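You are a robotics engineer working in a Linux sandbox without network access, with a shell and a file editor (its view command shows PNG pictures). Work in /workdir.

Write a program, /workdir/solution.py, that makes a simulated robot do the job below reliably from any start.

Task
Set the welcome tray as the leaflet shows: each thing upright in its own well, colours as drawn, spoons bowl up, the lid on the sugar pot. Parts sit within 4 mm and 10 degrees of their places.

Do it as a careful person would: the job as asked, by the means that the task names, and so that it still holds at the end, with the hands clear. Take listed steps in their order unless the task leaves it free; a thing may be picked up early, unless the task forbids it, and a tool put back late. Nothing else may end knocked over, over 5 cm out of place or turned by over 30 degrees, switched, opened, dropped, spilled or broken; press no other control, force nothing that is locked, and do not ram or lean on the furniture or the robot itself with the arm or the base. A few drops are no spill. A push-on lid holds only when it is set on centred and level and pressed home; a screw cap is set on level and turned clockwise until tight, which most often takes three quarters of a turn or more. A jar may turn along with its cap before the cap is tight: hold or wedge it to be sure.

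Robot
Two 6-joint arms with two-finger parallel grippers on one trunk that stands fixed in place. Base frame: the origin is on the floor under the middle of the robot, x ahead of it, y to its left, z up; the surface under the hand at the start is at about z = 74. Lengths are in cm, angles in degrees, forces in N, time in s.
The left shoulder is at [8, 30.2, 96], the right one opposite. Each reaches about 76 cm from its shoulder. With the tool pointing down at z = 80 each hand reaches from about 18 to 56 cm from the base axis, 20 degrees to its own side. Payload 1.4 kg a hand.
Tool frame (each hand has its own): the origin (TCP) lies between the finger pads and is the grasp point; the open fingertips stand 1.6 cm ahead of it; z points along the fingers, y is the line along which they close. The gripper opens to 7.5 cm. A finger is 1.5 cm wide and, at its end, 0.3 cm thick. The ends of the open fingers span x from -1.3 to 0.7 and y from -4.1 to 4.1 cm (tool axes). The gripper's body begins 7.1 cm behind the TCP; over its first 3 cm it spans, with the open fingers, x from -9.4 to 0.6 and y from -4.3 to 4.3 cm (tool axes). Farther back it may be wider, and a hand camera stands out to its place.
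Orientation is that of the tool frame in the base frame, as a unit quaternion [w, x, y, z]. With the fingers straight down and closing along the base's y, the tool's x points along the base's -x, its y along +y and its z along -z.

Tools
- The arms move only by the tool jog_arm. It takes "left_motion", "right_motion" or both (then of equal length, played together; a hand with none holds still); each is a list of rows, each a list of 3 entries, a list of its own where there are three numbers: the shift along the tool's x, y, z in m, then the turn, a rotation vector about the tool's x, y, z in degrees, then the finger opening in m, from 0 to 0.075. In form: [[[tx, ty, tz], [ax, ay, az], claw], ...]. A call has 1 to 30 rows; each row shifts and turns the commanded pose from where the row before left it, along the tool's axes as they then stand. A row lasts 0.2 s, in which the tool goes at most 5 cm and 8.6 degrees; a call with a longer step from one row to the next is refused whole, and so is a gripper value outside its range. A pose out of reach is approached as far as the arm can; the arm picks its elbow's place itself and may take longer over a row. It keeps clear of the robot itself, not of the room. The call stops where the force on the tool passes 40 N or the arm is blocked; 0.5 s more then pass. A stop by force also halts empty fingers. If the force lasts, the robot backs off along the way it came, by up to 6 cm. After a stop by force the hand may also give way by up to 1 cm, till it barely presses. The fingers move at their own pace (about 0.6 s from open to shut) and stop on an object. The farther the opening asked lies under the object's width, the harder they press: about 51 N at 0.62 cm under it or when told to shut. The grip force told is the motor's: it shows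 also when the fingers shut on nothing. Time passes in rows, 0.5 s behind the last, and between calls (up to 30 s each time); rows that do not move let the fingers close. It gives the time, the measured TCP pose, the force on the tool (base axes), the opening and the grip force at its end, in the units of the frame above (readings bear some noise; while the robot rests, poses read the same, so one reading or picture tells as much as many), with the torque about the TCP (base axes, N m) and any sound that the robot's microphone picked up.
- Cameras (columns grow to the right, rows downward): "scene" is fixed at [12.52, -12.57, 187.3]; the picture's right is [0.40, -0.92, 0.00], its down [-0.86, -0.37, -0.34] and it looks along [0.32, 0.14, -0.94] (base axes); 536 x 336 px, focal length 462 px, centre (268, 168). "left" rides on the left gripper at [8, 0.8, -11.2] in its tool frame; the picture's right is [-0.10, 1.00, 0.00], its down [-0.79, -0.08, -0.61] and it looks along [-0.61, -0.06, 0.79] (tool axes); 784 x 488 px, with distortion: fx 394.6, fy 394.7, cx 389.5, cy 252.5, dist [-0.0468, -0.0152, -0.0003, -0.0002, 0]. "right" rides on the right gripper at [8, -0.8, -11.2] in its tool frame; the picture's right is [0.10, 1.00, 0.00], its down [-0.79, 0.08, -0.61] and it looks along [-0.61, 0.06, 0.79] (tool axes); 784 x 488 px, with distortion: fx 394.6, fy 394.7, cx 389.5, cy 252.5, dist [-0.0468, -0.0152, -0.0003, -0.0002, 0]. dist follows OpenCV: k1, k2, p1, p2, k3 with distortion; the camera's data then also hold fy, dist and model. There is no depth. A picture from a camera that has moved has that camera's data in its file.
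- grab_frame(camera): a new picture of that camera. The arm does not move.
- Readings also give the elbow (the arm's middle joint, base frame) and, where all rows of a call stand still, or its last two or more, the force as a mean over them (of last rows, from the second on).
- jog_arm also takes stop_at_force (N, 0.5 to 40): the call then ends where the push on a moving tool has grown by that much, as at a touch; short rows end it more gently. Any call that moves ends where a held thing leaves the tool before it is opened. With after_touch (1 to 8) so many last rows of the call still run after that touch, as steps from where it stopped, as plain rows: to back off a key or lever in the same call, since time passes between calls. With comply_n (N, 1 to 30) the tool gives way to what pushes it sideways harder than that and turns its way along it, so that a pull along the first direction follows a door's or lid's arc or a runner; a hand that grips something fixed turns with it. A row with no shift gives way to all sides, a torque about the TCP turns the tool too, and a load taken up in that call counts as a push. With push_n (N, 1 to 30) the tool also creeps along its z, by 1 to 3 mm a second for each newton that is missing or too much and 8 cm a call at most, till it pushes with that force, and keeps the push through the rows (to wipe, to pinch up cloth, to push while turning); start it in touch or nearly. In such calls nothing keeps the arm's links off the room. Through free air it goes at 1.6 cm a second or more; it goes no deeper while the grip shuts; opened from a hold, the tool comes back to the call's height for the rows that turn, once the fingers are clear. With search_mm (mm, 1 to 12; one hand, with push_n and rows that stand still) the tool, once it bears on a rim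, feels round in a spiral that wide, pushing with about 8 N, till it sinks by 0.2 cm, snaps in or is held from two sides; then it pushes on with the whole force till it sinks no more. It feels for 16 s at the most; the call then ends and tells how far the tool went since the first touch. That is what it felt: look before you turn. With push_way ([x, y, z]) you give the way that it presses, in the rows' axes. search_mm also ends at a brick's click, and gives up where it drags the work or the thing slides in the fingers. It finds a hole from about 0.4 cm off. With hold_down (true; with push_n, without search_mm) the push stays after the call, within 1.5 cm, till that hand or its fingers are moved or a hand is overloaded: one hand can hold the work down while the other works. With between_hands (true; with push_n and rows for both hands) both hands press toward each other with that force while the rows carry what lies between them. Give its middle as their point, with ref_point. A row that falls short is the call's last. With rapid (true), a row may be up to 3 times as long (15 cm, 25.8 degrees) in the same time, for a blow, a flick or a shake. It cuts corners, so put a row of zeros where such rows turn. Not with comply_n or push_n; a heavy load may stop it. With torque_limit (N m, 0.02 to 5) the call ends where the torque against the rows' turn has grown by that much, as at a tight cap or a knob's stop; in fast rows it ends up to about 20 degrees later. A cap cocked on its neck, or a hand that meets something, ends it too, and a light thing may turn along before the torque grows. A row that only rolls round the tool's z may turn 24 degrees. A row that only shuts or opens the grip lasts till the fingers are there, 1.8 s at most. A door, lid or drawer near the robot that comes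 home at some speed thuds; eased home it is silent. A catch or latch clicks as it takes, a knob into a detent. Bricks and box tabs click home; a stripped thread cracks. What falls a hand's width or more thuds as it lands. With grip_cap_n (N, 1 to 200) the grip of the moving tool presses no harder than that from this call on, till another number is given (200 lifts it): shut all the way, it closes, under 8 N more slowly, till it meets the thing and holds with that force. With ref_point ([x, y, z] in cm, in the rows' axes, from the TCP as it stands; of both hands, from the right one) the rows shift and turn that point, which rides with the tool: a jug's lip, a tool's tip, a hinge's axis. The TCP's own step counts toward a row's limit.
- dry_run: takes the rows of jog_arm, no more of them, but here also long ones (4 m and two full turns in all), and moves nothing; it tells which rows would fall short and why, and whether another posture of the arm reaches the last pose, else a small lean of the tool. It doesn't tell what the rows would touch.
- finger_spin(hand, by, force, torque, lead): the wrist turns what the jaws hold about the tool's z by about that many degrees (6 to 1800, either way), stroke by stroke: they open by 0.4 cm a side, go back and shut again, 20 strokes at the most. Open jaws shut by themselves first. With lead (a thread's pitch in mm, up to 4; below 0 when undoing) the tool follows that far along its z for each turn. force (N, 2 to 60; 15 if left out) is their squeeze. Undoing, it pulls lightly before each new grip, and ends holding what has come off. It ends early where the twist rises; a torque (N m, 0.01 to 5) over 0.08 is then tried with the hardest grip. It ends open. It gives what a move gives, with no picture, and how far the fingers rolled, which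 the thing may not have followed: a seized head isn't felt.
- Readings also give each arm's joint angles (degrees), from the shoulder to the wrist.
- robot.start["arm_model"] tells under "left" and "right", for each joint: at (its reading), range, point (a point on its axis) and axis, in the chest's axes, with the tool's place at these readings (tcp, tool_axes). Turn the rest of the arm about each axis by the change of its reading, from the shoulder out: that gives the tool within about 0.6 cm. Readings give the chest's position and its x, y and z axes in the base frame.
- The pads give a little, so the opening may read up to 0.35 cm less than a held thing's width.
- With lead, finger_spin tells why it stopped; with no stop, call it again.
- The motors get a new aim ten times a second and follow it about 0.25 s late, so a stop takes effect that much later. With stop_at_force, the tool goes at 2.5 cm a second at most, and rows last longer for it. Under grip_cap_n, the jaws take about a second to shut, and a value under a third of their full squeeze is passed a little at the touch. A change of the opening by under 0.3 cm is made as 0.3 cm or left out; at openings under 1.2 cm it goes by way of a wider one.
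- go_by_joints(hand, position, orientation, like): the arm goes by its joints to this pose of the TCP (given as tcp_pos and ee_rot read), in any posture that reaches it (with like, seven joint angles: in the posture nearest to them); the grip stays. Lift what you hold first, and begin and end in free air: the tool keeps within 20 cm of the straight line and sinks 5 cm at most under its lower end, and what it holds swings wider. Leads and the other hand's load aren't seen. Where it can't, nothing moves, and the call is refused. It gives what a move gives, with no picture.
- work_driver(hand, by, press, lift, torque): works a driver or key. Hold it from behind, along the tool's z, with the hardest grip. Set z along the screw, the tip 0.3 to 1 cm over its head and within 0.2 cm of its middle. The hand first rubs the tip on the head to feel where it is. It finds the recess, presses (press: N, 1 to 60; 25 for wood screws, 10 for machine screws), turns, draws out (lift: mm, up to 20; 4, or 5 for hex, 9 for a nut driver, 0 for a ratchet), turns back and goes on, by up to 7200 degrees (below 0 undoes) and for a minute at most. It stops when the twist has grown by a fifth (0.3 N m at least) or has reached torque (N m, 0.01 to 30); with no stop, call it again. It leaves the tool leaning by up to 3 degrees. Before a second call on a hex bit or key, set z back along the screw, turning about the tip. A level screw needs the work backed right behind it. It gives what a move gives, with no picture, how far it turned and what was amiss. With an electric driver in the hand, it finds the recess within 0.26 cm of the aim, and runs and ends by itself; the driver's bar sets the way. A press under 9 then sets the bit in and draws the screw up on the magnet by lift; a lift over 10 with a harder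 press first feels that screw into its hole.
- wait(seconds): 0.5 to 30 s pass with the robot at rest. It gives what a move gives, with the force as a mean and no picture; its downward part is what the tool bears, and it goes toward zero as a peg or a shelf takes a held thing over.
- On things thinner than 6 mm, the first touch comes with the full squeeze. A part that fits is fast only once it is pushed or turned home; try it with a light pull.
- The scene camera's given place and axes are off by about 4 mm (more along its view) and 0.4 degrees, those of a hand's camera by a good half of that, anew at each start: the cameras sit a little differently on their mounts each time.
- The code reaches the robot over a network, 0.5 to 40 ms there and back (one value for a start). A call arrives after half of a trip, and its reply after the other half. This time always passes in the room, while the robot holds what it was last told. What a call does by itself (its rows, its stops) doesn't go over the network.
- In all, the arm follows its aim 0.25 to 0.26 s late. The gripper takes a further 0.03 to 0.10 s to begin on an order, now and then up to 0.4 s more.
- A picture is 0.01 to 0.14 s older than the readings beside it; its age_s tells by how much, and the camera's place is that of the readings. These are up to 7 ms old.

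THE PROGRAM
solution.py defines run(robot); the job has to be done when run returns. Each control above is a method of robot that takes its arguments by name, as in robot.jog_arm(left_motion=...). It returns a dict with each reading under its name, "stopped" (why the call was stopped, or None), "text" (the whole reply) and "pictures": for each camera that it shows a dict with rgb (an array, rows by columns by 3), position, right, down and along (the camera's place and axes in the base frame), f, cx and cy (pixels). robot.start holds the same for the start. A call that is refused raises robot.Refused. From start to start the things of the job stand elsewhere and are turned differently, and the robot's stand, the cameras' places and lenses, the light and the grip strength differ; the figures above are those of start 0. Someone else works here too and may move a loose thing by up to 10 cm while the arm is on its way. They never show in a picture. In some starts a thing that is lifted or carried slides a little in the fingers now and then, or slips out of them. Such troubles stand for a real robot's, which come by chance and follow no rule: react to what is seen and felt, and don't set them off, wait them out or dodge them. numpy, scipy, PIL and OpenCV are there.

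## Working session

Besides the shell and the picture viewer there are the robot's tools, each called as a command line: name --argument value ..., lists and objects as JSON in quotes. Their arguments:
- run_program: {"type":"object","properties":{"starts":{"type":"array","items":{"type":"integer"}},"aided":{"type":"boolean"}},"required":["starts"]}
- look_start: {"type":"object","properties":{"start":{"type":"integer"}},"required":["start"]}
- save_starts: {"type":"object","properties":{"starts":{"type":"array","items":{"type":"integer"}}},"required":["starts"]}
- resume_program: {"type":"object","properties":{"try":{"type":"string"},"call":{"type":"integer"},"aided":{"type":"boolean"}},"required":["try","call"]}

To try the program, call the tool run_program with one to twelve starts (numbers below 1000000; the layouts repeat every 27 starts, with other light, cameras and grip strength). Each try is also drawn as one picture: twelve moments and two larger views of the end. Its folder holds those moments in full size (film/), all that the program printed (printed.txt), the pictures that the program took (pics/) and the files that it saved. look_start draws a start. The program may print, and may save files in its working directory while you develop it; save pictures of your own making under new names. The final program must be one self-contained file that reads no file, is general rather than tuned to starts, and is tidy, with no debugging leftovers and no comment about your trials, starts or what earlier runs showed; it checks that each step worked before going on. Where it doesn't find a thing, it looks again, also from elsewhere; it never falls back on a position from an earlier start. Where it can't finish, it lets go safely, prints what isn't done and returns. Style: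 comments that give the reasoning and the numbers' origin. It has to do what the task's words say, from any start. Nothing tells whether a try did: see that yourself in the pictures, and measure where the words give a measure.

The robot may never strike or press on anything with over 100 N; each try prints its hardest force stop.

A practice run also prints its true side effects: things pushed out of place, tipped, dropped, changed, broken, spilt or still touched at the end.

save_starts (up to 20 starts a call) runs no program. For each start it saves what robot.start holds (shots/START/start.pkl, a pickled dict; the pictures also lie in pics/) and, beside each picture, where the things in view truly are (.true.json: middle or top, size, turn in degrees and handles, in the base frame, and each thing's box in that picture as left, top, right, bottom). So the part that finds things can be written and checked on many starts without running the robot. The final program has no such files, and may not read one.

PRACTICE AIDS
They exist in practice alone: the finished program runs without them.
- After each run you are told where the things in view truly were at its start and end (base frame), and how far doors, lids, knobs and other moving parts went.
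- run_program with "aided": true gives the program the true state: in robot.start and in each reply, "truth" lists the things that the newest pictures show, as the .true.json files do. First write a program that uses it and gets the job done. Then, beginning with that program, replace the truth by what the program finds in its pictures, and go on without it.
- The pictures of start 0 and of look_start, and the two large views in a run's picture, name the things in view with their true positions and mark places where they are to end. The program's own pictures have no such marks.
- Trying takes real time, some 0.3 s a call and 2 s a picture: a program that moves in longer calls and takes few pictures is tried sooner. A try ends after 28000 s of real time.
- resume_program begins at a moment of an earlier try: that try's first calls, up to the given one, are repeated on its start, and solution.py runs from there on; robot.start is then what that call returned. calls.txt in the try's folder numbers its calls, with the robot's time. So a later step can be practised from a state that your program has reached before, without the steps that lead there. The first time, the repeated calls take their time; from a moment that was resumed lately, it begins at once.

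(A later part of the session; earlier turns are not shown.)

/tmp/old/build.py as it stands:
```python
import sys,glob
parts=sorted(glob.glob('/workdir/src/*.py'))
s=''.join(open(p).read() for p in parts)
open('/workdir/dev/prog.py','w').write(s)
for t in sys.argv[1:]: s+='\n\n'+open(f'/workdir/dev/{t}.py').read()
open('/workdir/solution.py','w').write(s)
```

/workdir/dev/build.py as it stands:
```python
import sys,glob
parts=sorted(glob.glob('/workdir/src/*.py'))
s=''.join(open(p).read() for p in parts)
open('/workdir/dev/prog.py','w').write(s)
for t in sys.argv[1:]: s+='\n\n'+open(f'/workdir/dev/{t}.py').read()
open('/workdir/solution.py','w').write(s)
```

```bash
cd /workdir/dev; cat cs.py; cat xc.py; cat res.sh; cat ov.py; cat spy.py; cat st.py
```

```text
# cs.py [RUN]: compact card summary
import sys,re,glob
r=sys.argv[1];d=f'/workdir/runs/{r}' if 'start' in r else sorted(glob.glob(f'/workdir/runs/*_start{r}'))[-1]
num=lambda s:[float(x) for x in re.findall(r'-?\d+\.?\d*(?:e-?\d+)?',s)]
out=[];mode=None;incard=False
for l in open(d+'/log.txt'):
    n=l[:4].strip();s=re.sub(' +',' ',l[4:].strip())
    if s.startswith('PICK'): incard=s.startswith('PICK card')
    if not incard: continue
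    if s.startswith('PICK'): out.append(f'\n{n} PICK {s.split("] ")[1].split(" w")[0]} {s.split("] ")[-1]}');mode='pick';z0=None
    elif s.startswith('shut'): out.append(f' S{num(s)[0]:.0f}:{num(s)[1]},{num(s)[2]:.0f}')
    elif s.startswith('PUT'): out.append(f'\n   {n} PUT {s.split("] ")[1].split(" [")[0]}:');mode='put'
    elif s.startswith('cc aim'):
        v=num(s)
        if mode=='pick':
            z0=z0 or v[2]-.8;out.append(f' {v[5]-z0:.1f}')
        elif v[6]<.5 and v[2]<0: out.append(f' {v[3]:.2f}/{v[5]:.2f}'+(f'/y{v[4]:.1f}' if abs(v[1])>1.5 else ''))
        elif v[6]>=.5: out.append(' F')
    elif s.startswith('cc seen'): v=num(s);out.append(f' see({v[0]:.2f},{v[1]:.2f},{v[2]:.2f})')
    elif s.startswith('load'): v=num(s);out.append(f' [{"SLID " if "SLID" in s else ""}s{v[0]} dz{v[4]}]')
    elif s.startswith(('slotfit','DOWN','PRINT','confirm card')): out.append('\n      '+s[:90])
print(''.join(out))
# only the card, several times
def _work(J):
    if _RES: _restore(J,_RES)
    else: J.locate_tray(); J.survey()
    _G.maxtr=6; _G.budget=_G.R.n+_CB
    J.fulfil('card')
    for k in range(_AGAIN):
        if J.placed('card'):
            _log('===== again')
            try: J.advance('card',[])
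            except Trouble as t:
                print(t); J.recover(); J.fulfil('card')
    raise _Abort()
Job.work=_work
_RES=None;_AGAIN=1;_CB=250
_ex=examine
def examine(name,g,v,b,reach=.5,known=False):
    r=_ex(name,g,v,b,reach,known)
    if name=='card' and _G.J.arms[0].load: _log('  slotfit',between(SEATS['card'][0],r.pose),r.seat,f's{r.share:.2f}')
    return r
def _cn(arm,T): return apply(T@arm.hold,np.array([-.1,4.5*SIDE[arm.name],0]))-(10.25,2+4.5*SIDE[arm.name],77.4)
def _a_gl(arm,r,b,t,*a,**k):
    if arm.load and arm.load.name=='card':
        near=abs(arm.tool[1,3])<15
        _log('     cc','aim',_cn(arm,t) if near else t[:3,3],'is',_cn(arm,arm.tool) if near else arm.tool[:3,3],'w',arm.width,'f',arm.reply[arm.name+'_finger_force'])
_wrap(Arm,'glide',_a_gl)
_wrap(Job,'check_load',lambda J,r,b,arm:_log('     cc seen',_cn(arm,arm.tool),between(np.eye(4),arm.load.pose)[3:]))
_wrap(Job,'confirm',lambda J,r,b,th,v:_log('     cardpose',between(SEATS['card'][0],_G.seen.pose)) if th.name=='card' and _G.seen and th.seat!='card 2' else None)
# res.sh RUN N [again] [budget]: build for resume
python build.py rec spy ${5:-xc}; echo "_RES='/workdir/runs/$1/job_$2.pk';_AGAIN=${3:-1};_CB=${4:-200}" >> ../solution.py
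# ov.py RUN pic[:name[:radius]] ...   overlays of believed outlines
from prog import *
import vz,sys,glob
from cache import frames,pic
def draw(f,name=None,R=None,n=480,marks=True):
    v=View(pic(f),f["pose"]);T=[Thing(a,p) for a,p,_ in f['things']];T+=[Thing(a,p) for a,p,_ in f['first'] if a not in [t.name for t in T]]
    if name:
        th=min([t for t in T if t.name.startswith(name)],key=lambda t:np.linalg.norm(t.centre-v.eye))
        u=v.project(th.centre);R=(R or th.kind.size*1.3)*v.lens.focal[0]/((th.centre-v.eye)@v.pose[:3,2]);k=n/2/R;size=(n,n)
    else: u=np.array([392,244]);k=1;size=(784,488)
    o=np.array(size)/2
    im=cv2.warpAffine(v.rgb,np.array([[k,0,o[0]-k*u[0]],[0,k,o[1]-k*u[1]]]),size,flags=cv2.INTER_CUBIC)
    bl=[b for t in T for b in t.blockers(0)]
    if marks:
      for t in T:
        for p in (v.project(outline(t.kind,t.pose,v,FIXED+[b for o2 in T if o2 is not t for b in o2.blockers(0)])[0])-u)*k+o: cv2.circle(im,tuple(int(round(x)) for x in p),int(k>1.5),(255,0,255),-1)
      P=LANDMARKS[LANDMARKS[:,9]==0,:3];P=P[v.sees(P,bl)]
      for p in (v.project(P)-u)*k+o: cv2.circle(im,tuple(int(round(x)) for x in p),int(k>1.5),(0,255,255),-1)
    return im[::-1,::-1]
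if __name__=='__main__':
    F=frames(sys.argv[1]);ims=[];lab=[]
    for a in sys.argv[2:]:
        p=a.lstrip('-').split(':');ims.append(draw(F[int(p[0])],p[1] if len(p)>1 else None,float(p[2]) if len(p)>2 else None,marks=a[0]!='-'));lab.append(a)
    vz.mont(ims,min(len(ims),3 if ims[0].shape[1]<500 else 2),labels=lab)
# ---- dev logging
import traceback as _tb
np.set_printoptions(precision=2,suppress=True,linewidth=200)
_NAME={'blue tea carton':'blue tea','green tea carton':'green tea','yellow tea carton':'yellow tea','shortbread packet':'shortbread','small milk bottle':'milk','mini red jam jar':'red jam','mini orange jam jar':'orange jam','mini purple jam jar':'purple jam','gold coffee capsule':'gold capsule','teal coffee capsule':'teal capsule','blue rimmed cup':'cup','coffee spoon':'spoon','green sugar pot':'pot','sugar pot lid':'lid','welcome card':'card'}
class _G: f=None; R=None; J=None; o=None; pic=0; al=[]; troubles=0; budget=2200; maxtr=14
class _Abort(BaseException): pass
def _log(*a): _print(f'{_G.R.n:4d}',*a,file=_G.f,flush=True)
_print=print
def print(*a,**k):
    _log('PRINT',*a); _G.troubles+=1
    if str(a[0]).startswith(('Not done','The tray')): _print(*a,**k)
def _wrap(cls,name,after=None,before=None):
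    f=getattr(cls,name)
    def g(self,*a,**k):
        b=before(self,*a,**k) if before else None
        r=f(self,*a,**k)
        if after: after(self,r,b,*a,**k)
        return r
    setattr(cls,name,g)
def _truth(th):
    T=_G.R.truth
    if not T: return ''
    if _G.o is None:
        sp=[t for t in _G.R.start['truth'] if t['name']=='coffee spoon']
        if not sp: return ''
        s=max(sp,key=lambda t:t['centre'][1])
        _G.o=np.array([round((s['centre'][0]-2.4)/5)*5+2.4-9.55+.3,round((s['centre'][1]+.2)/5)*5-.2+23.0-.27,0])
    c=[t for t in T if _NAME.get(t['name'])==th.name]
    if not c: return ''
    p=th.centre+(1.05*th.pose[:3,0] if th.name=='cup' else 0)
    t=min(c,key=lambda t:np.linalg.norm(t['centre']-_G.o-p))
    return f"err{p-(t['centre']-_G.o)} tilt {angle_between(th.pose[:3,2],Z):.0f}/{t['tilt']}"
_align=align
def align(view,guess,doubt,blockers,tries=1):
    r=_align(view,guess,doubt,blockers,tries); _G.al.append(f'{r[1]}/{r[2]:.2f} d{np.linalg.norm(between(guess,view.pose)[:3]):.2f},{np.linalg.norm(between(guess,view.pose)[3:]):.2f}'); return r
def _snap(view=None):
    _G.R.note('state',pic=_G.pic,pose=None if view is None else view.pose,things=[(t.name,t.pose,t.seat) for t in _G.J.things],extra=None if view is None else dict(free=np.packbits(view.free),wf=np.packbits(view.with_fingers),arms={a.name:dict(tool=a.tool,width=a.width,hold=a.hold,load=_G.J.things.index(a.load) if a.load in _G.J.things else None,parked=a.parked,mat=a.mat_rgb) for a in _G.J.arms},base=_G.J.base,o=_G.o))
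def _a_look(arm,v,b,*a):
    _G.pic+=1; v.pic=_G.pic; _log('  pic',_G.pic,arm.name,*_G.al); _snap(v)
_wrap(Arm,'look',_a_look,lambda *a:_G.al.clear())
_wrap(Arm,'glide',lambda arm,r,b,t,*a,**k:_log('   glide',b,'miss',between(t,arm.tool)[:3],f'{np.linalg.norm(between(t,arm.tool)[3:]):.1f}',(arm.tool@arm.hold)[:3,3] if arm.load else ''),lambda arm,t,*a,**k:between(arm.tool,t)[:3])
_wrap(Arm,'stir',lambda arm,r,b,x:_log('   stir',x,(arm.tool@arm.hold)[:3,3]))
_wrap(Arm,'shut',lambda arm,r,b,*f:_log('  shut',f,arm.width,arm.reply[arm.name+'_finger_force']))
_wrap(Arm,'allows',lambda arm,r,b,p:None if r else _log('  REFUSED',arm.name,p[-1],arm.pose_at(p[-1])[:3,3]))
_wrap(Arm,'find_fingers',lambda arm,r,b,v:_log('mount',arm.mount[:3,3]-arm.given_mount[:3,3],arm.calibration.state[:24]))
_examine=examine
def examine(*a,**k):
    _G.seen=_examine(*a,**k); return _G.seen
_reconsider=reconsider
def reconsider(t,*a):
    r=_G.seen=_reconsider(t,*a)
    f=lambda t:f"s{t.share:.2f} c{t.colour:.2f} t{angle_between(t.pose[:3,2],Z):.0f} h{np.degrees(np.arctan2(t.pose[1,2],t.pose[0,2])):.0f}"
    if r is not t and angle_between(t.pose[:3,2],r.pose[:3,2])>20: _log('  RECONSIDERED',t.name,f(t),'->',f(r))
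    return r
def _a_conf(J,r,b,th,views):
    s=_G.seen
    if s: _log('  confirm',th.name,r,th.seat or '',f'c{s.colour:.2f} s{s.share:.2f} d{np.linalg.norm(s.centre-b):.2f}',th.centre if th.seat else '',_truth(th)); _snap()
def _b_conf(J,th,v):
    _G.seen=None; return th.centre
_wrap(Job,'confirm',_a_conf,_b_conf)
def _a_load(J,r,b,arm,**k):
    m=shift(*arm.load.kind.middle); _log('  load','SLID' if r else '',f's{arm.load.share:.2f} w{arm.width} dh',between(b@m,arm.hold@m),'foot',arm.load.pose[:3,3],_truth(arm.load)); _snap()
_wrap(Job,'check_load',_a_load,lambda J,arm,**k:arm.hold)
_lean=lambda T:np.degrees(np.arctan2(-T[2,0],-T[2,2]))
_wrap(Job,'approach',None,lambda J,arm,th,pose,g:_log('PICK',th.name,arm.name,th.centre,f"lean {_lean(pose@g['tool']):.0f} w{g['width']} site",apply(g['tool'],np.array([-.2,0,.6])),arm.solve(pose@g['tool']).round()))
_wrap(Job,'set_down',lambda J,r,b,arm,t,d:_log(' DOWN',r,(arm.tool@arm.hold)[:3,3]-t[:3,3]),lambda J,arm,t,d:_log(' PUT',t[:3,3],d,f'lean {_lean(t@inv(arm.hold)):.0f}',arm.solve(t@inv(arm.hold)).round()))
def _check(*a):
    if _G.R.n>_G.budget or _G.troubles>_G.maxtr: raise _Abort()
_wrap(Job,'fulfil',None,lambda J,s:None if J.placed(s) else _log('=====',s,f'cpu {_tm.process_time():.0f}'))
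_wrap(Job,'advance',None,_check)
_wrap(Job,'search',lambda J,r,b:(_log('SEARCHED, missing',J.missing),_snap()),lambda J:(_check(),_log('SEARCH',J.missing)))
_wrap(Job,'survey',lambda J,r,b:([_log(' found',t.name,t.seat or '',t.centre,f"c{t.colour:.2f} s{t.share:.2f}",_truth(t)) for t in J.things],_snap()))
_wrap(Job,'__init__',lambda J,*a:setattr(_G,'J',J))
_run=run
def run(robot):
    _G.R=Rec(robot); _G.f=open('log.txt','w')
    if globals().get('_RES'):
        p=_pk.load(open(_RES.rsplit('/',1)[0]+'/log.pkl','rb'))[2]['pictures']
        _G.R.start={**robot.start,'pictures':{k:{**v,'rgb':cv2.imdecode(v['rgb'],1)} for k,v in p.items()}}
    try: _run(_G.R)
    except _Abort: _log('ABORT'); _print('aborted')
    except Exception: _log(_tb.format_exc()); _print('Error')
    _log('END',f'cpu {_tm.process_time():.0f}')
_wrap(Job,'slot_in',lambda J,r,b,arm,s,t:_log(' DOWN',r,(arm.tool@arm.hold)[:3,3]-SEATS[s][0][:3,3]),lambda J,arm,s,t:_log(' PUT',SEATS[s][0][:3,3],SEATS[s][1],f'lean {t:.0f}',arm.solve(askew(s,t)@inv(arm.hold)).round()))

def _a_wit(J,r,b,arm):
    c=apply(arm.tool@arm.hold,arm.load.kind.middle);e=[c-(a.tool@a.mount)[:3,3] for a in (arm,arm.other)]
    _log('  witness','NONE' if arm.other.parked else f'dist {np.linalg.norm(e[1]):.0f} angle {angle_between(*e):.0f} slant {angle_between(e[1],-Z):.0f}',f'cpu {_tm.process_time()-b:.1f}')
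_wrap(Job,'call_witness',_a_wit,lambda *a:_tm.process_time())
# ---- saved states for resume_program
_AF=('play','read','aim','dragged','width','opening','given_mount','mount','mat_rgb','parked','foot_in_base')
def _save(J,step):
    _pk.dump(dict(step=step,n=_G.R.n,pic=_G.pic,o=_G.o,base=J.base,rng=J.rng,last=J.last_seen,things=[(t.name,t.pose,t.seat,t.doubted) for t in J.things],
        arms=[(dict(a.calibration.__dict__),{k:getattr(a,k) for k in _AF},a.lens.__dict__) for a in J.arms]),open(f'job_{_G.R.n}.pk','wb'))
_wrap(Job,'fulfil',None,lambda J,s:None if J.placed(s) else _save(J,s))
def _restore(J,path):
    S=_pk.load(open(path,'rb')); _G.R.n,_G.pic,_G.o=S['n'],S['pic'],S['o']; J.base,J.rng,J.last_seen=S['base'],S['rng'],S['last']
    for n,p,s,d in S['things']:
        J.things.append(Thing(n,p,s)); J.things[-1].doubted=d
    for a,(c,f,l) in zip(J.arms,S['arms']):
        a.calibration.__dict__.update(c); a.__dict__.update(f); a.lens.__dict__.update(l); a.reply=_G.R.start
    return S['step']
# offline restore of a saved job
import pickle,sys,numpy as np,cv2
sys.path.insert(0,'/workdir/dev')
import prog as P
np.set_printoptions(precision=2,suppress=True,linewidth=200)
def job(run,n):
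    s=pickle.load(open(f'/workdir/runs/{run}/log.pkl','rb'))[2]
    s['pictures']={k:{**v,'rgb':cv2.imdecode(v['rgb'],1)} for k,v in s['pictures'].items()}
    class R:
        start=s; Refused=KeyError
        def dry_run(self,**k): return {'text':''}
    J=P.Job(R()); S=pickle.load(open(f'/workdir/runs/{run}/job_{n}.pk','rb'))
    J.base,J.rng,J.last_seen=S['base'],S['rng'],S['last']
    J.things=[P.Thing(n,p,s) for n,p,s,d in S['things']]
    for a,(c,f,l) in zip(J.arms,S['arms']):
        a.calibration.__dict__.update(c); a.__dict__.update(f); a.lens.__dict__.update(l)
    return J
```

```bash
cd /workdir/dev; python cs.py 17 | cut -c1-420 | sed -n 1,60p; ls ../runs/036_start17 ../runs/036_start17/pics | head -60
```

```text
88 PICK lean 12 [ -16. 58. -41. 56. 17. -105.] S9:0.53,12 0.8 0.9 0.9 0.8 0.8 1.0 1.0 1.0 1.0 1.0 1.0 1.1 1.3 1.3 1.2 1.3 1.2 1.4 1.6 1.4 1.5 1.5 1.7 1.6 1.6 1.8 1.7 1.8 2.0 1.9 2.2 2.4 2.8 3.0 3.5 S40:0.12,30
   139 PUT 1.6 lean 34: [s0.79 dz0.12] see(0.23,0.62,1.19) 0.49/-0.07 0.55/0.02 0.43/0.12 0.58/-0.04 0.21/0.07 0.42/-0.02 -0.19/-0.05 -0.03/-0.38 -0.02/-0.44 0.10/-0.36 0.07/-0.27 0.05/-0.35 [s0.81 dz-0.54] see(-0.25,-0.00,0.14) F F F F
      slotfit [ 0.04 0.08 -0.12 0.12 3.95 -0.01] card s0.88
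      DOWN True [ 0.04 0.08 -0.12]
      confirm card True card c-0.38 s0.91 d0.09 [10.59 2.1 80.97]
177 PICK lean -15 [ 17. 64. -46. 47. 8. 106.] S9:0.65,27 0.8 0.9 1.0 1.0 1.0 1.0 1.0 1.0 1.0 0.8 0.9 0.9 1.0 0.8 1.0 1.0 1.1 1.1 1.1 1.2 1.4 1.1 1.3 1.1 1.3 1.3 1.2 1.3 1.2 1.4 1.4 1.3 1.4 2.6 3.4 S40:0.14,31
   228 PUT 1.6 lean 24: [s0.89 dz0.02] see(0.70,0.22,1.19) 0.35/-0.38 0.33/-0.48 0.18/-0.49 0.25/-0.57 0.15/-0.48 0.22/-0.56 0.10/-0.54 0.25/-0.61 -0.02/-0.28 0.22/-0.51 0.20/-0.57 -0.10/-0.37 0.17/-0.52 -0.14/-0.24 0.19/-0.35 -0.23/-0.18 0.12/0.12 -0.24/-0.27 0.22/-0.35 -0.50/-0.12 -0.23/0.10 -1.02/-0.10 -0.72/0.10 [s0.9 dz-0.04] see(0.56,0.25,1.48) 0.28/-0.36 0.29/-0.57 0.31/-0.60 0.17/-0.52 0.26/-0.59 0.18/-0.49 0
      DOWN False [-0.87 -1.06 3.49]
      PRINT the card does not go down there
   455 PUT 1.6 lean 26: [s0.84 dz0.25] see(0.42,0.45,1.15) 0.40/-0.50 0.51/-0.75 0.55/-0.75 0.36/-0.77 0.49/-0.83 0.32/-0.78 0.47/-0.84 0.33/-0.76 0.46/-0.84 0.22/-0.87 0.45/-0.86 0.19/-0.88 0.42/-0.82 0.10/-0.66 0.43/-0.75 0.11/-0.86 0.52/-0.74 0.03/-0.70 0.40/-0.74 0.05/-0.67 0.44/-0.73 0.04/-0.66 0.47/-0.65 -0.01/-0.71 0.22/-0.26 -1.15/-0.36 -0.97/-0.26 -0.79/-0.25 -0.82/0.23 [s0.86 dz-0.31] see(0.34,0.25,1.82) 0.
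      DOWN False [-1.02 -1.24 3.08]
      PRINT the card does not go down there
   643 PUT 1.6 lean 26: [s0.88 dz-0.3] see(0.12,0.63,1.43) 0.44/-0.08 0.43/-0.04 0.14/-0.24 0.31/-0.49 0.35/-0.51 0.38/-0.28 0.39/-0.24 0.40/-0.40 [s0.95 dz-0.05] see(0.27,-0.11,-0.50) [s0.91 dz0.01] see(0.26,0.29,1.02) 0.40/-0.09 0.42/-0.12 0.11/-0.32 0.31/-0.55 0.34/-0.56 0.33/-0.49 0.36/-0.46 0.30/-0.51 [s0.94 dz-0.07] see(0.23,-0.15,-0.49) [s0.88 dz0.08] see(0.20,0.40,1.33) 0.65/0.02 0.63/0.01 0.13/-0.33 0.29/-0.
      DOWN False [ 0.27 -0.24 3.22]
      PRINT the card does not go down there
   790 PUT 1.6 lean 24: [s0.92 dz0.12] see(0.32,0.87,1.30) 0.32/-0.13 0.34/-0.49 0.37/-0.50 0.12/-0.54 0.27/-0.54 0.05/-0.49 0.21/-0.55 0.02/-0.51 0.19/-0.55 0.02/-0.58 0.18/-0.59 -0.05/-0.56 0.20/-0.53 -0.08/-0.57 0.25/-0.51 -0.15/-0.60 0.25/-0.48 -0.16/-0.57 0.28/-0.47 -0.24/-0.42 0.17/-0.48 -0.20/-0.55 0.22/-0.47 -0.24/-0.55 0.18/-0.47 -0.36/-0.52 0.11/-0.47 -0.39/-0.53 0.05/0.01 -1.57/-0.12 -1.49/0.02 [s0.89 dz0.
      DOWN False [ 0.53 -0.13 3.55]
      PRINT the card does not go down there
   968 PUT 1.6 lean 23: [s0.91 dz-0.09] see(0.26,0.66,1.44) 0.48/-0.10 0.48/-0.12 0.03/-0.34 0.22/-0.64 0.26/-0.67 0.25/-0.29 0.22/-0.31 0.32/-0.42 [s0.93 dz-0.04] see(0.26,-0.15,-0.45) [s0.89 dz0.0] see(0.55,0.29,1.71) 0.40/-0.22 0.43/-0.17 0.15/-0.55 0.32/-0.64 0.30/-0.57 0.26/-0.60 0.29/-0.62 [s0.9 dz0.41] see(0.43,-0.06,-1.06) [s0.82 dz-0.01] see(0.25,0.34,1.27) 0.35/-0.78 0.44/-0.97 0.30/-1.00 0.46/-1.02 0.24/-0
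      DOWN False [-1.26 -1.04 3.03]
      PRINT the card does not go down there
   1143 PUT 1.6 lean 22: [s0.82 dz-0.05] see(0.36,0.41,1.08) 0.48/-0.07 0.47/-0.11 -0.03/-0.16 0.17/-0.60 0.18/-0.61 0.19/-0.37 0.21/-0.18 0.27/-0.21 [s0.87 dz-0.27] see(0.48,0.04,2.04) 0.33/0.14 0.35/0.14 -0.02/-0.27 0.17/-0.37 0.15/-0.29 0.13/-0.24 0.08/-0.43 [s0.96 dz0.06] see(0.14,-0.16,-0.51) F F F F
      slotfit [-0.03 -0.05 0.02 -0.12 3.4 -0.84] card s0.82
      DOWN True [-0.03 -0.05 0.02]
      confirm card True card c-0.41 s0.79 d0.04 [10.58 1.96 81.06]
../runs/036_start17:
calls.txt
film
film.png
job_84.pk
log.pkl
log.txt
pics
printed.txt
solution.py

../runs/036_start17/pics:
1017_right.json
1017_right.png
1018_left.json
1018_left.png
102_left.json
102_left.png
1038_right.json
1038_right.png
1039_left.json
1039_left.png
1050_right.json
1050_right.png
1051_left.json
1051_left.png
1054_right.json
1054_right.png
1055_left.json
1055_left.png
1065_right.json
1065_right.png
1066_left.json
1066_left.png
1069_right.json
1069_right.png
1070_left.json
1070_left.png
1104_right.json
1104_right.png
1105_left.json
1105_left.png
110_right.json
110_right.png
1118_right.json
1118_right.png
1119_left.json
1119_left.png
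1122_right.json
1122_right.png
1123_left.json
1123_left.png
1135_right.json
1135_right.png
1136_left.json
1136_left.png
1140_right.json
1140_right.png
1141_left.json
1141_left.png
```

```bash
cd /workdir/dev; sed -n 1,400p ../runs/036_start17/log.txt | grep -v glide | awk '$1>=228 && $1<=275' | cut -c1-170; grep -n "pic\|load\|seen" ../runs/036_start17/log.txt | awk '$2>=640 && $2<=700' | cut -c1-200
```

```text
 228   witness dist 41 angle 49 slant 74 cpu 1.1
 228  PUT [10.25  2.   75.8 ] 1.6 lean 24 [ 17.  62. -43.  44.   8. 106.]
 229      cc aim [0.35 0.4  1.5 ] is [0.44 0.28 1.21] w 0.14 f 30.8
 230   pic 39 right 218/0.85 d0.02,0.04
 231   pic 40 left 372/0.77 d0.13,0.26
 231   load  s0.89 w0.14 dh [-0.12  0.13  0.02 -1.23 -0.02 -0.64] foot [11.02  2.19 79.04] 
 231      cc seen [0.7  0.22 1.19] [  5.36 -19.4   -0.66]
 232      cc aim [0.35 0.4  0.8 ] is [0.44 0.41 1.09] w 0.14 f 30.8
 233      cc aim [0.35 0.4  0.4 ] is [0.18 0.33 0.21] w 0.14 f 30.9
 234      cc aim [ 0.35  0.4  -0.6 ] is [ 0.35  0.35 -0.38] w 0.14 f 31.3
 235      cc aim [ 0.35  0.4  -0.98] is [ 0.33  0.46 -0.48] w 0.14 f 31.0
 236      cc aim [-0.97  0.4  -1.16] is [ 0.18  0.49 -0.49] w 0.14 f 31.2
 237      cc aim [ 0.18  0.4  -1.09] is [ 0.25  0.54 -0.57] w 0.14 f 30.8
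 238      cc aim [-1.17  0.4  -1.16] is [ 0.15  0.57 -0.48] w 0.14 f 31.3
 239      cc aim [ 0.15  0.4  -1.08] is [ 0.22  0.51 -0.56] w 0.14 f 30.8
 240      cc aim [-1.37  0.4  -1.16] is [ 0.1   0.58 -0.54] w 0.14 f 30.5
 241      cc aim [ 0.1   0.4  -1.14] is [ 0.25  0.45 -0.61] w 0.14 f 30.1
 242      cc aim [-1.57  0.4  -1.16] is [-0.02  0.64 -0.28] w 0.14 f 30.2
 243      cc aim [-0.02  0.4  -0.88] is [ 0.22  0.34 -0.51] w 0.14 f 30.8
 244      cc aim [-0.02  0.4  -1.11] is [ 0.2   0.57 -0.57] w 0.14 f 30.4
 245      cc aim [-1.77  0.4  -1.16] is [-0.1   0.59 -0.37] w 0.14 f 30.6
 246      cc aim [-0.1   0.4  -0.97] is [ 0.17  0.61 -0.52] w 0.14 f 31.4
 247      cc aim [-1.97  0.4  -1.16] is [-0.14  0.58 -0.24] w 0.14 f 31.1
 248      cc aim [-0.14  0.4  -0.84] is [ 0.19  0.52 -0.35] w 0.14 f 30.9
 249      cc aim [-2.17  0.4  -1.16] is [-0.23  0.55 -0.18] w 0.14 f 30.9
 250      cc aim [-0.23  0.4  -0.78] is [0.12 0.45 0.12] w 0.14 f 30.9
 251      cc aim [-2.37  0.4  -1.16] is [-0.24  0.59 -0.27] w 0.14 f 31.4
 252      cc aim [-0.24  0.4  -0.87] is [ 0.22  0.48 -0.35] w 0.14 f 30.5
 253      cc aim [-2.57  0.4  -1.16] is [-0.5   0.5  -0.12] w 0.14 f 30.3
 254      cc aim [-0.5   0.4  -0.72] is [-0.23  0.52  0.1 ] w 0.14 f 30.8
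 255      cc aim [-2.77  0.4  -1.16] is [-1.02  0.48 -0.1 ] w 0.14 f 31.3
 256      cc aim [-1.02  0.4  -0.7 ] is [-0.72  0.54  0.1 ] w 0.14 f 31.1
 257      cc aim [-0.72 -1.2   0.1 ] is [-0.58 -0.98  0.18] w 0.14 f 31.2
 258      cc aim [-0.72 -1.2   0.25] is [-0.62 -1.05  0.17] w 0.14 f 30.4
 259      cc aim [-0.62 -1.05  1.5 ] is [-0.45 -0.97  1.54] w 0.14 f 30.6
 260      cc aim [0.35 0.4  1.5 ] is [0.55 0.51 1.52] w 0.14 f 30.7
 261   pic 41 right 199/0.73 d0.09,0.09
 262   pic 42 left 419/0.83 d0.05,0.06
 262   load  s0.90 w0.14 dh [-0.14  0.   -0.04 -0.23  0.09  0.12] foot [10.91  2.22 79.44] 
 262      cc seen [0.56 0.25 1.48] [  6.61 -18.49  -1.05]
 263      cc aim [0.35 0.4  0.8 ] is [0.35 0.38 0.85] w 0.14 f 30.4
 264      cc aim [0.35 0.4  0.4 ] is [0.09 0.35 0.05] w 0.14 f 30.7
 265      cc aim [ 0.35  0.4  -0.6 ] is [ 0.28  0.31 -0.36] w 0.14 f 31.1
 266      cc aim [ 0.35  0.4  -0.96] is [ 0.29  0.46 -0.57] w 0.14 f 31.4
 267      cc aim [ 0.35  0.4  -1.17] is [ 0.31  0.43 -0.6 ] w 0.14 f 30.7
 268      cc aim [-0.99  0.4  -1.27] is [ 0.17  0.47 -0.52] w 0.14 f 31.1
 269      cc aim [ 0.17  0.4  -1.12] is [ 0.26  0.5  -0.59] w 0.14 f 30.4
 270      cc aim [-1.19  0.4  -1.27] is [ 0.18  0.5  -0.49] w 0.14 f 31.1
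 271      cc aim [ 0.18  0.4  -1.09] is [ 0.24  0.45 -0.59] w 0.14 f 31.2
 272      cc aim [-1.39  0.4  -1.27] is [ 0.01  0.49 -0.53] w 0.14 f 30.9
 273      cc aim [ 0.01  0.4  -1.13] is [ 0.23  0.45 -0.59] w 0.14 f 30.9
 274      cc aim [-1.59  0.4  -1.27] is [-0.08  0.53 -0.16] w 0.14 f 30.6
 275      cc aim [-0.08  0.4  -0.76] is [-0.02  0.55 -0.07] w 0.14 f 30.9
1036: 645   pic 79 right 208/0.80 d0.06,0.07
1037: 646   pic 80 left 423/0.85 d0.07,0.09
1038: 646   load  s0.88 w0.14 dh [ 0.15 -0.06 -0.3   0.16 -0.57  0.35] foot [10.46  2.61 79.28] 
1039: 646      cc seen [0.12 0.63 1.43] [  5.32 -19.05  -0.9 ]
1060: 657   pic 81 right 187/0.87 d0.01,0.03
1061: 658   pic 82 left 407/0.86 d0.02,0.02
1062: 658   load  s0.95 w0.14 dh [-0.1  -0.05 -0.05  0.37  0.01  0.4 ] foot [10.61  1.85 77.5 ] 
1063: 658      cc seen [ 0.27 -0.11 -0.5 ] [  7.15 -18.97  -1.16]
1068: 661   pic 83 right 193/0.76 d0.05,0.08
1069: 662   pic 84 left 440/0.87 d0.01,0.02
1070: 662   load  s0.91 w0.14 dh [-0.03  0.01  0.01  0.11 -0.   -0.26] foot [10.59  2.26 78.95] 
1071: 662      cc seen [0.26 0.29 1.02] [  6.32 -19.12  -0.86]
1092: 673   pic 85 right 183/0.85 d0.02,0.03
1093: 674   pic 86 left 408/0.88 d0.01,0.01
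1094: 674   load  s0.94 w0.14 dh [ 0.   -0.01 -0.07  0.03 -0.18  0.13] foot [10.58  1.82 77.45] 
1095: 674      cc seen [ 0.23 -0.15 -0.49] [  6.5  -19.38  -1.14]
1100: 677   pic 87 right 225/0.86 d0.02,0.02
1101: 678   pic 88 left 439/0.87 d0.01,0.01
1102: 678   load  s0.88 w0.14 dh [-0.03  0.    0.08  0.12 -0.11  0.04] foot [10.54  2.37 79.24] 
1103: 678      cc seen [0.2  0.4  1.33] [  5.96 -19.16  -0.93]
1122: 688   pic 89 right 190/0.90 d0.01,0.02
1123: 689   pic 90 left 402/0.86 d0.01,0.02
1124: 689   load  s0.92 w0.14 dh [-0.02  0.   -0.04 -0.18 -0.1   0.08] foot [10.67  1.78 77.46] 
1125: 689      cc seen [ 0.3  -0.18 -0.49] [  6.44 -19.72  -1.44]
1130: 692   pic 91 right 240/0.88 d0.02,0.03
1131: 693   pic 92 left 436/0.86 d0.01,0.01
1132: 693   load  s0.91 w0.14 dh [-0.02  0.    0.07  0.15  0.01 -0.05] foot [10.76  2.35 79.4 ] 
1133: 693      cc seen [0.42 0.37 1.5 ] [  5.9  -19.27  -1.04]
```

```bash
cd /workdir/dev; export OMP_NUM_THREADS=1; python build.py rec spy >/dev/null; python ov.py 036_start17 81:card 82:card -82:card:4 39:card 40:card -81:card:6
```

```text
(no output)
```

View /tmp/a.png

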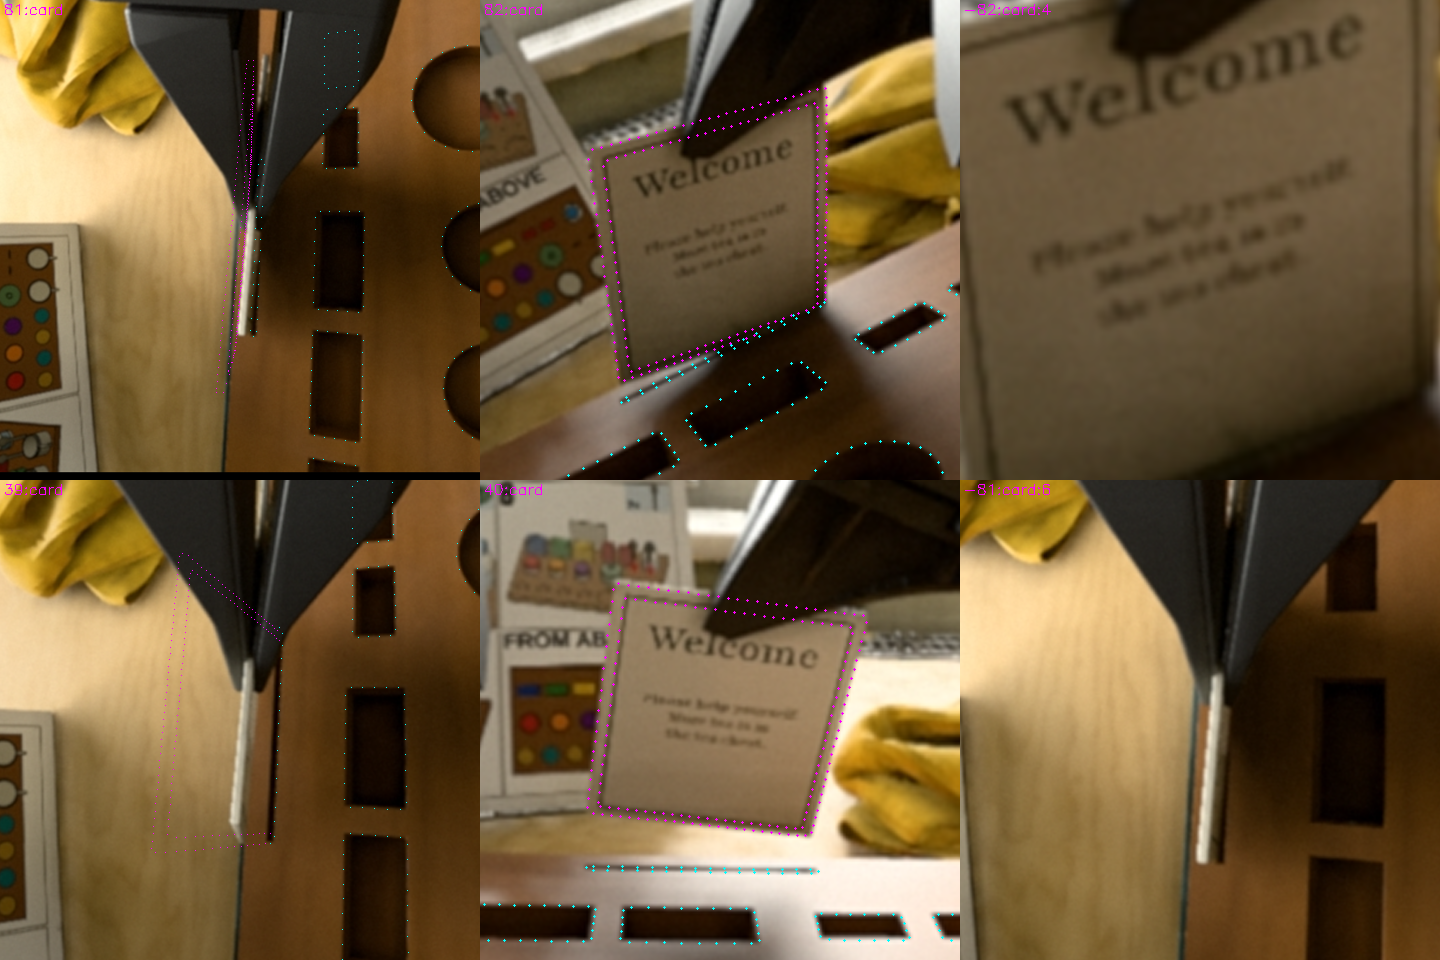

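```bash
cd /workdir/dev; cat lr.py; cat cache.py; sed -n 1,200p ../src/40_things.py
```

```text
# replay of check_load: lr.py RUN... ; prints those with a big error
import sys,time,pickle,numpy as np
import prog as P
from cache import frames,view,rundir
np.set_printoptions(precision=2,suppress=True,linewidth=200)
NAME={'blue tea carton':'blue tea','green tea carton':'green tea','yellow tea carton':'yellow tea','shortbread packet':'shortbread','small milk bottle':'milk','mini red jam jar':'red jam','mini orange jam jar':'orange jam','mini purple jam jar':'purple jam','gold coffee capsule':'gold capsule','teal coffee capsule':'teal capsule','blue rimmed cup':'cup','coffee spoon':'spoon','green sugar pot':'pot','sugar pot lid':'lid','welcome card':'card'}
class A:
    fingers=P.Arm.fingers
def cases(run):
    F=frames(run);ks=sorted(F);i=0
    while i<len(ks):
        f=F[ks[i]];ar=f['extra']['arms'];w=[n for n in ar if ar[n]['load'] is not None]
        n=sum(not ar[a]['parked'] for a in ar)
        if not w: i+=1;continue
        yield w[0],[F[k] for k in ks[i:i+n]],ks[i]
        i+=n
def setup(w,fs):
    e=fs[-1]['extra'];J=P.Job.__new__(P.Job);J.base=e['base'];J.things=[P.Thing(*t) for t in fs[-1]['first']];J.arms=[]
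    for n in('right','left'):
        a=A();a.__dict__.update(e['arms'][n]);a.name=n
        if a.load is not None: a.load=J.things[a.load]
        J.arms.append(a)
    J.arms[0].other,J.arms[1].other=J.arms[::-1]
    V=[view(f,P) for f in fs];J.look_on=lambda:V
    return J,next(a for a in J.arms if a.name==w)
def error(th,fs):
    o=fs[-1]['extra']['o'];c=[t for f in fs for t in f['truth'] or [] if NAME.get(t['name'])==th.name]
    if not c or o is None: return None
    p=th.centre+(1.05*th.pose[:3,0] if th.name=='cup' else 0)
    e=min((p-(t['centre']-o) for t in c),key=np.linalg.norm)
    return e if np.linalg.norm(e)<3 else None
if __name__=='__main__':
    E=[];T=0
    for run in sys.argv[1:]:
        for w,fs,k in cases(run):
            J,a=setup(w,fs);b=a.hold;t=time.process_time();slid=J.check_load(a);T+=time.process_time()-t
            e=error(a.load,fs)
            if e is None: continue
            E.append(e)
            if np.linalg.norm(e)>0.27: print(run,k,a.load.name,len(fs),f's{a.load.share:.2f}',e,'slid' if slid else '')
    E=np.array(E);print(len(E),'rms',np.sqrt((E**2).mean(0)),'cpu',T/len(E))
# cache.py RUN: per-picture cache of a run (png-encoded) for quick access
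import sys,pickle,os,glob,cv2
def rundir(r):
    return r if 'start' in r else sorted(glob.glob(f'/workdir/runs/*_start{r}'))[-1].split('/')[-1]
def frames(run):
    run=rundir(run);p=f'/workdir/data/r{run}.pkl'
    if os.path.exists(p): return pickle.load(open(p,'rb'))
    f=open(f'/workdir/runs/{run}/log.pkl','rb');out={};last=None
    while True:
        try: name,kw,r=pickle.load(f)
        except Exception: break
        if name=='grab_frame': pic=list(r['pictures'].values())[0];tr=r.get('truth');cam=kw['camera']
        if name in('jog_arm','start'): last=r
        if name=='note' and kw['kind']=='state':
            if kw['pose'] is not None: out[kw['pic']]=dict(pose=kw['pose'],truth=tr,cam=cam,pic=pic,first=kw['things'],extra=kw.get('extra'),width=last[cam+'_width'])
            if kw['pic'] in out: out[kw['pic']]['things']=kw['things']
    return out
def pic(f): return {**f['pic'],'rgb':cv2.imdecode(f['pic']['rgb'],1)}
def view(f,P):
    import numpy as np
    v=P.View(pic(f),f['pose']);e=f['extra']
    v.free,v.with_fingers=(np.unpackbits(e[k])[:488*784].reshape(488,784)>0 for k in('free','wf'))
    v.classify(e['arms'][f['cam']]['mat']);return v


# ------------------------------------------------------------------------ finding and measuring

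FIXED = [(solid, np.eye(4), -0.1) for solid in FURNITURE]


def lowered(kind, poses):
    """The poses moved up or down until the thing just touches the ground."""
    points = apply(poses, kind.bumpers)
    return shift(z=(ground_height(points) - points[..., 2]).max(-1)) @ poses


def support(kind, poses, views, count):
    """The evidence for each pose, summed over its silhouettes, and their area; both in square cm."""
    points = apply(poses, kind.points[:count]).astype(np.float32)
    areas = kind.areas[:count] * (SKIN / count)
    exposed = points[..., 2] > ground_height(points, TOPS) - 0.1
    total = area = 0
    for view in views:
        sight = view.eye - apply(poses[0], kind.middle)
        own = unit(sight) @ poses[:, :3, :3]
        weight = np.maximum(own @ areas.T, 0) * kind.bare[(own @ SIGHTS.T).argmax(1), :count] * exposed
        weight *= min(30 / np.linalg.norm(sight), 1)
        codes = lookup(view.codes, view.project(points))
        total = total + (EVIDENCE[kind.colours[:count], codes] * weight).sum(1)
        area = area + ((codes != BLANK) * weight).sum(1)
    return total, area


def best_views(views, centre, size, most):
    """The views that show most of a ball, from near by and from different sides."""
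    ball = centre + size * grid(*[(-0.6, 0, 0.6)] * 3)
    sights = np.array([view.eye - centre for view in views])
    merit = np.array([np.mean(lookup(view.codes, view.project(ball)) != BLANK) for view in views])
    merit = merit * (merit > 0.3) / np.maximum(np.linalg.norm(sights, axis=1), 20) ** 2
    chosen = []
    while len(chosen) < most and merit.max() > 0:
        k = merit.argmax()
        chosen.append(views[k])
        merit *= np.clip(angle_between(sights, sights[k]) / 30 + 0.2, 0, 1)
        merit[k] = 0
    return chosen


def search_pose(kind, spot, views, rng):
    """The pose near a spot that the colours support best: a random search for each way of lying."""
    def placed(xy, spin):
        return lowered(kind, shift(xy[:, 0], xy[:, 1]) @ spin @ shift(*-kind.middle))

    results = []
    for rest in kind.rests[not kind.stands:]:
        turns = kind.symmetry > 0 or abs(rest[2, 2]) < 0.9
        count = 500 if turns else 80
        xy = spot[:2] + rng.normal(0, 0.4 * kind.size, (count, 2))
        spin = turn(Z, rng.uniform(0, 360, count)) @ rest
        order = np.argsort(-support(kind, placed(xy, spin), views, 80)[0])[:12]
        xy, spin = xy[order], spin[order]
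        for scale in (1, 0.6, 0.35, 0.2):
            parent = np.arange(120) % len(xy)
            moves = scale * (np.arange(120) >= len(xy))
            xy = xy[parent] + rng.normal(0, 0.6, (120, 2)) * moves[:, None]
            flips = 180 * (rng.random(120) < 0.25 * (moves > 0))
            spin = turn(Z, turns * (rng.normal(0, 25, 120) * moves + flips)) @ spin[parent]
            poses = placed(xy, spin)
            scores = support(kind, poses, views, int(110 / scale))[0]
            order = np.argsort(-scores)[:int(2 + 6 * scale)]
            xy, spin = xy[order], spin[order]
        results.append(poses[order[0]])
        # Astride an edge of the mat, the tray or a well a thing leans, by up to some 25 degrees.
        around = np.c_[xy[0] + 0.8 * kind.size * grid((-1, 1), (-1, 1)), np.zeros(4)]
        if inside(xy[0], TRAY) or np.ptp(ground_height(around)) > 0:
            for scale in (1, 0.7, 0.45, 0.3, 0.2):
                parent = np.arange(200) % len(xy)
                moves = scale * (np.arange(200) >= len(xy))[:, None]
                xy = xy[parent] + rng.normal(0, 0.5, (200, 2)) * moves
                wobble = np.tile(np.eye(4), (200, 1, 1))
                wobble[:, :3, :3] = Rotation.from_rotvec(rng.normal(0, 14, (200, 3)) * moves, degrees=True).as_matrix()
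                spin = wobble @ spin[parent]
                poses = placed(xy, spin)
                order = np.argsort(-support(kind, poses, views, int(110 / scale))[0])[:5]
                xy, spin = xy[order], spin[order]
            results.append(poses[order[0]])
    return np.array(results)


def outline(kind, pose, view, blockers):
    """Visible points on the silhouettes of a thing's solids: place, direction along, outward, colour."""
    parts = []
    for solid in kind.outlined:
        corners = apply(pose, solid.corners)
        local = (corners - view.eye) @ view.pose[:3, :3]
        flat = (local[:, :2] / np.maximum(local[:, 2:], 0.1)).astype(np.float32)
        ring = corners[cv2.convexHull(flat * 400, returnPoints=False)[:, 0]]
        sides = np.roll(ring, -1, 0) - ring
        lengths = np.linalg.norm(np.cross(sides, unit(ring - view.eye)), axis=1) + 1e-9
        ends = np.cumsum(lengths)
        pitch = local[:, 2].mean() / 110          # some 3.5 pixels
        marks = np.arange(pitch / 2, ends[-1], pitch)
        k = np.searchsorted(ends, marks)
        points = ring[k] + sides[k] * (1 - (ends[k] - marks) / lengths[k])[:, None]
        outward = unit(np.cross(sides[k], points - view.eye))
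        outward *= np.sign(((points - corners.mean(0)) * outward).sum(1))[:, None]
        seen = view.sees(points, [(s, pose, 0.02) for s in kind.solids if s is not solid] + blockers)
        parts.append([a[seen] for a in (points, unit(sides[k]), outward, np.full(len(k), COLOURS.index(solid.colour)))])
    return [np.concatenate(column) for column in zip(*parts)]


def outline_edges(kind, pose, view, blockers, span):
    """Seeks a thing's outline in a view: the misses in pixels, their derivative and their weights."""
    points, along, outward, colours = outline(kind, pose, view, blockers)
    if len(points) < 8:
        return np.zeros(0), np.zeros((0, 6)), np.zeros(0)

    def strength(change, spots, across):
        """An edge counts for more where the thing's colour lies inside it and not outside."""
        inner, outer = (view.evidence(colours[:, None], spots + k * across[:, None]) for k in (-2, 2.5))
        return np.linalg.norm(change, axis=-1) * np.clip(0.5 + 0.3 * inner - 0.25 * outer, 0.15, 1)

    found, across, weight = view.edges(points, along, outward, span, strength)
    return *view.linearise(points, apply(pose, kind.middle), found, across), weight


def fit_outline(kind, guess, doubt, views, blockers, reach=0.5):
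    """Fits a pose to the edges within `reach` cm of its outline in the views.

    `doubt` is the covariance of the guess, about the thing's middle.  Gives the pose, its
    covariance and the share of the visible outline that lies on an edge.
    """
    centred = start = guess @ shift(*kind.middle)
    firm = inv(doubt)
    blockers = [b for b in blockers if b[2] < 0 or np.linalg.norm(b[1][:2, 3] - guess[:2, 3]) < 22]
    scale = [view.lens.focal[0] / np.linalg.norm(view.eye - start[:3, 3]) for view in views]
    for width in narrowing(np.clip(reach * max(scale), 3, 22)) + [2.5]:
        information, pull, hits = firm.copy(), firm @ between(centred, start), []
        for view, pixels_per_cm in zip(views, scale):
            span = max(width * pixels_per_cm / max(scale), 2.5)
            miss, slope, weight = outline_edges(kind, centred @ shift(*-kind.middle), view, blockers, span)
            w = robust(miss, weight, span)
            # Blur and rounded edges may shift a whole outline in or out, by half a pixel or so.
            swell = slope.T @ w / (w.sum() + 1 / 0.5 ** 2)
            information += slope.T * w @ slope - np.outer(swell, slope.T @ w)
            pull -= slope.T * w @ miss - swell * (w @ miss)
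            hits.append((abs(miss) < 1.3) * np.minimum(weight * 5, 1))
        centred = nudge(centred, np.linalg.solve(information, pull))
    # A near view has many more points than a far one, but should not outvote it.
    votes = [min(len(h), 50) for h in hits]
    share = sum(vote * h.mean() for vote, h in zip(votes, hits) if vote) / max(sum(votes), 30)
    return centred @ shift(*-kind.middle), inv(information), share


def levelled(kind, pose):
    """The pose set flat on the ground in the nearest way of lying, and by what angle it was turned."""
    options = []
    for rest in kind.rests:
        up = rest[2, :3]                  # the thing's own direction that points up when it lies so
        here = pose[2, :3]
        for k in range(kind.symmetry or 1):
            spin = 360 * k / kind.symmetry if kind.symmetry else np.degrees(np.arctan2(here[1], here[0]) - np.arctan2(up[1], up[0]))
            options.append(pose[:3, :3] @ turn(Z, spin)[:3, :3] @ up)
    up = max(options, key=lambda u: u[2])
    angle = angle_between(up, Z)
    centred = nudge(pose @ shift(*kind.middle), np.r_[0, 0, 0, unit(np.cross(up, Z)) * angle])
    return lowered(kind, centred @ shift(*-kind.middle)), angle


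RESTING = spread((1, 1, 0.03), (0.2, 0.2, 15))


def astride(kind, pose):
    """Whether the thing stands so near a step in the ground that it may lean."""
    points = apply(pose, kind.bumpers)
    return np.ptp([ground_height(points + d) for d in grid((-0.4, 0.4), (-0.4, 0.4), [0])]) > 0


def measure(kind, guess, views, blockers, reach=0.5):
    """The pose of a thing at rest, and the share of its outline that fits."""
    pose, _, share = fit_outline(kind, guess, spread(0.6, 10), views, blockers, reach)
    flat, angle = levelled(kind, pose)
    leans = astride(kind, pose)
    if angle < (8 if leans else 25):
        flat, _, flat_share = fit_outline(kind, flat, RESTING, views, blockers, 0.3)
        if angle < 3 or flat_share > share - (0.04 if leans else 0.4):
            return flat, flat_share
    return pose, share


def best_heading(kind, pose, views, known):
    """A cup's pose turned to where its handle shows beside it; the glossy wall itself tells little.

    Before or behind the cup the handle gives no evidence, so a `known` heading has a start of 1 square cm.
    """
    angles = np.arange(-180, 180, 4)
    poses = pose @ turn(Z, angles)
    scores = support(HANDLE, poses, [view.without([(kind.solids[0], pose, 0.15)]) for view in views], 400)[0]
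    return poses[(sum(np.roll(scores, k) for k in (-1, 0, 0, 1)) / 4 + known * np.exp(-(angles / 20) ** 2)).argmax()]


def end_for_end(kind, pose):
    return pose @ shift(*kind.middle) @ turn(Y, 180) @ shift(*-kind.middle)
```

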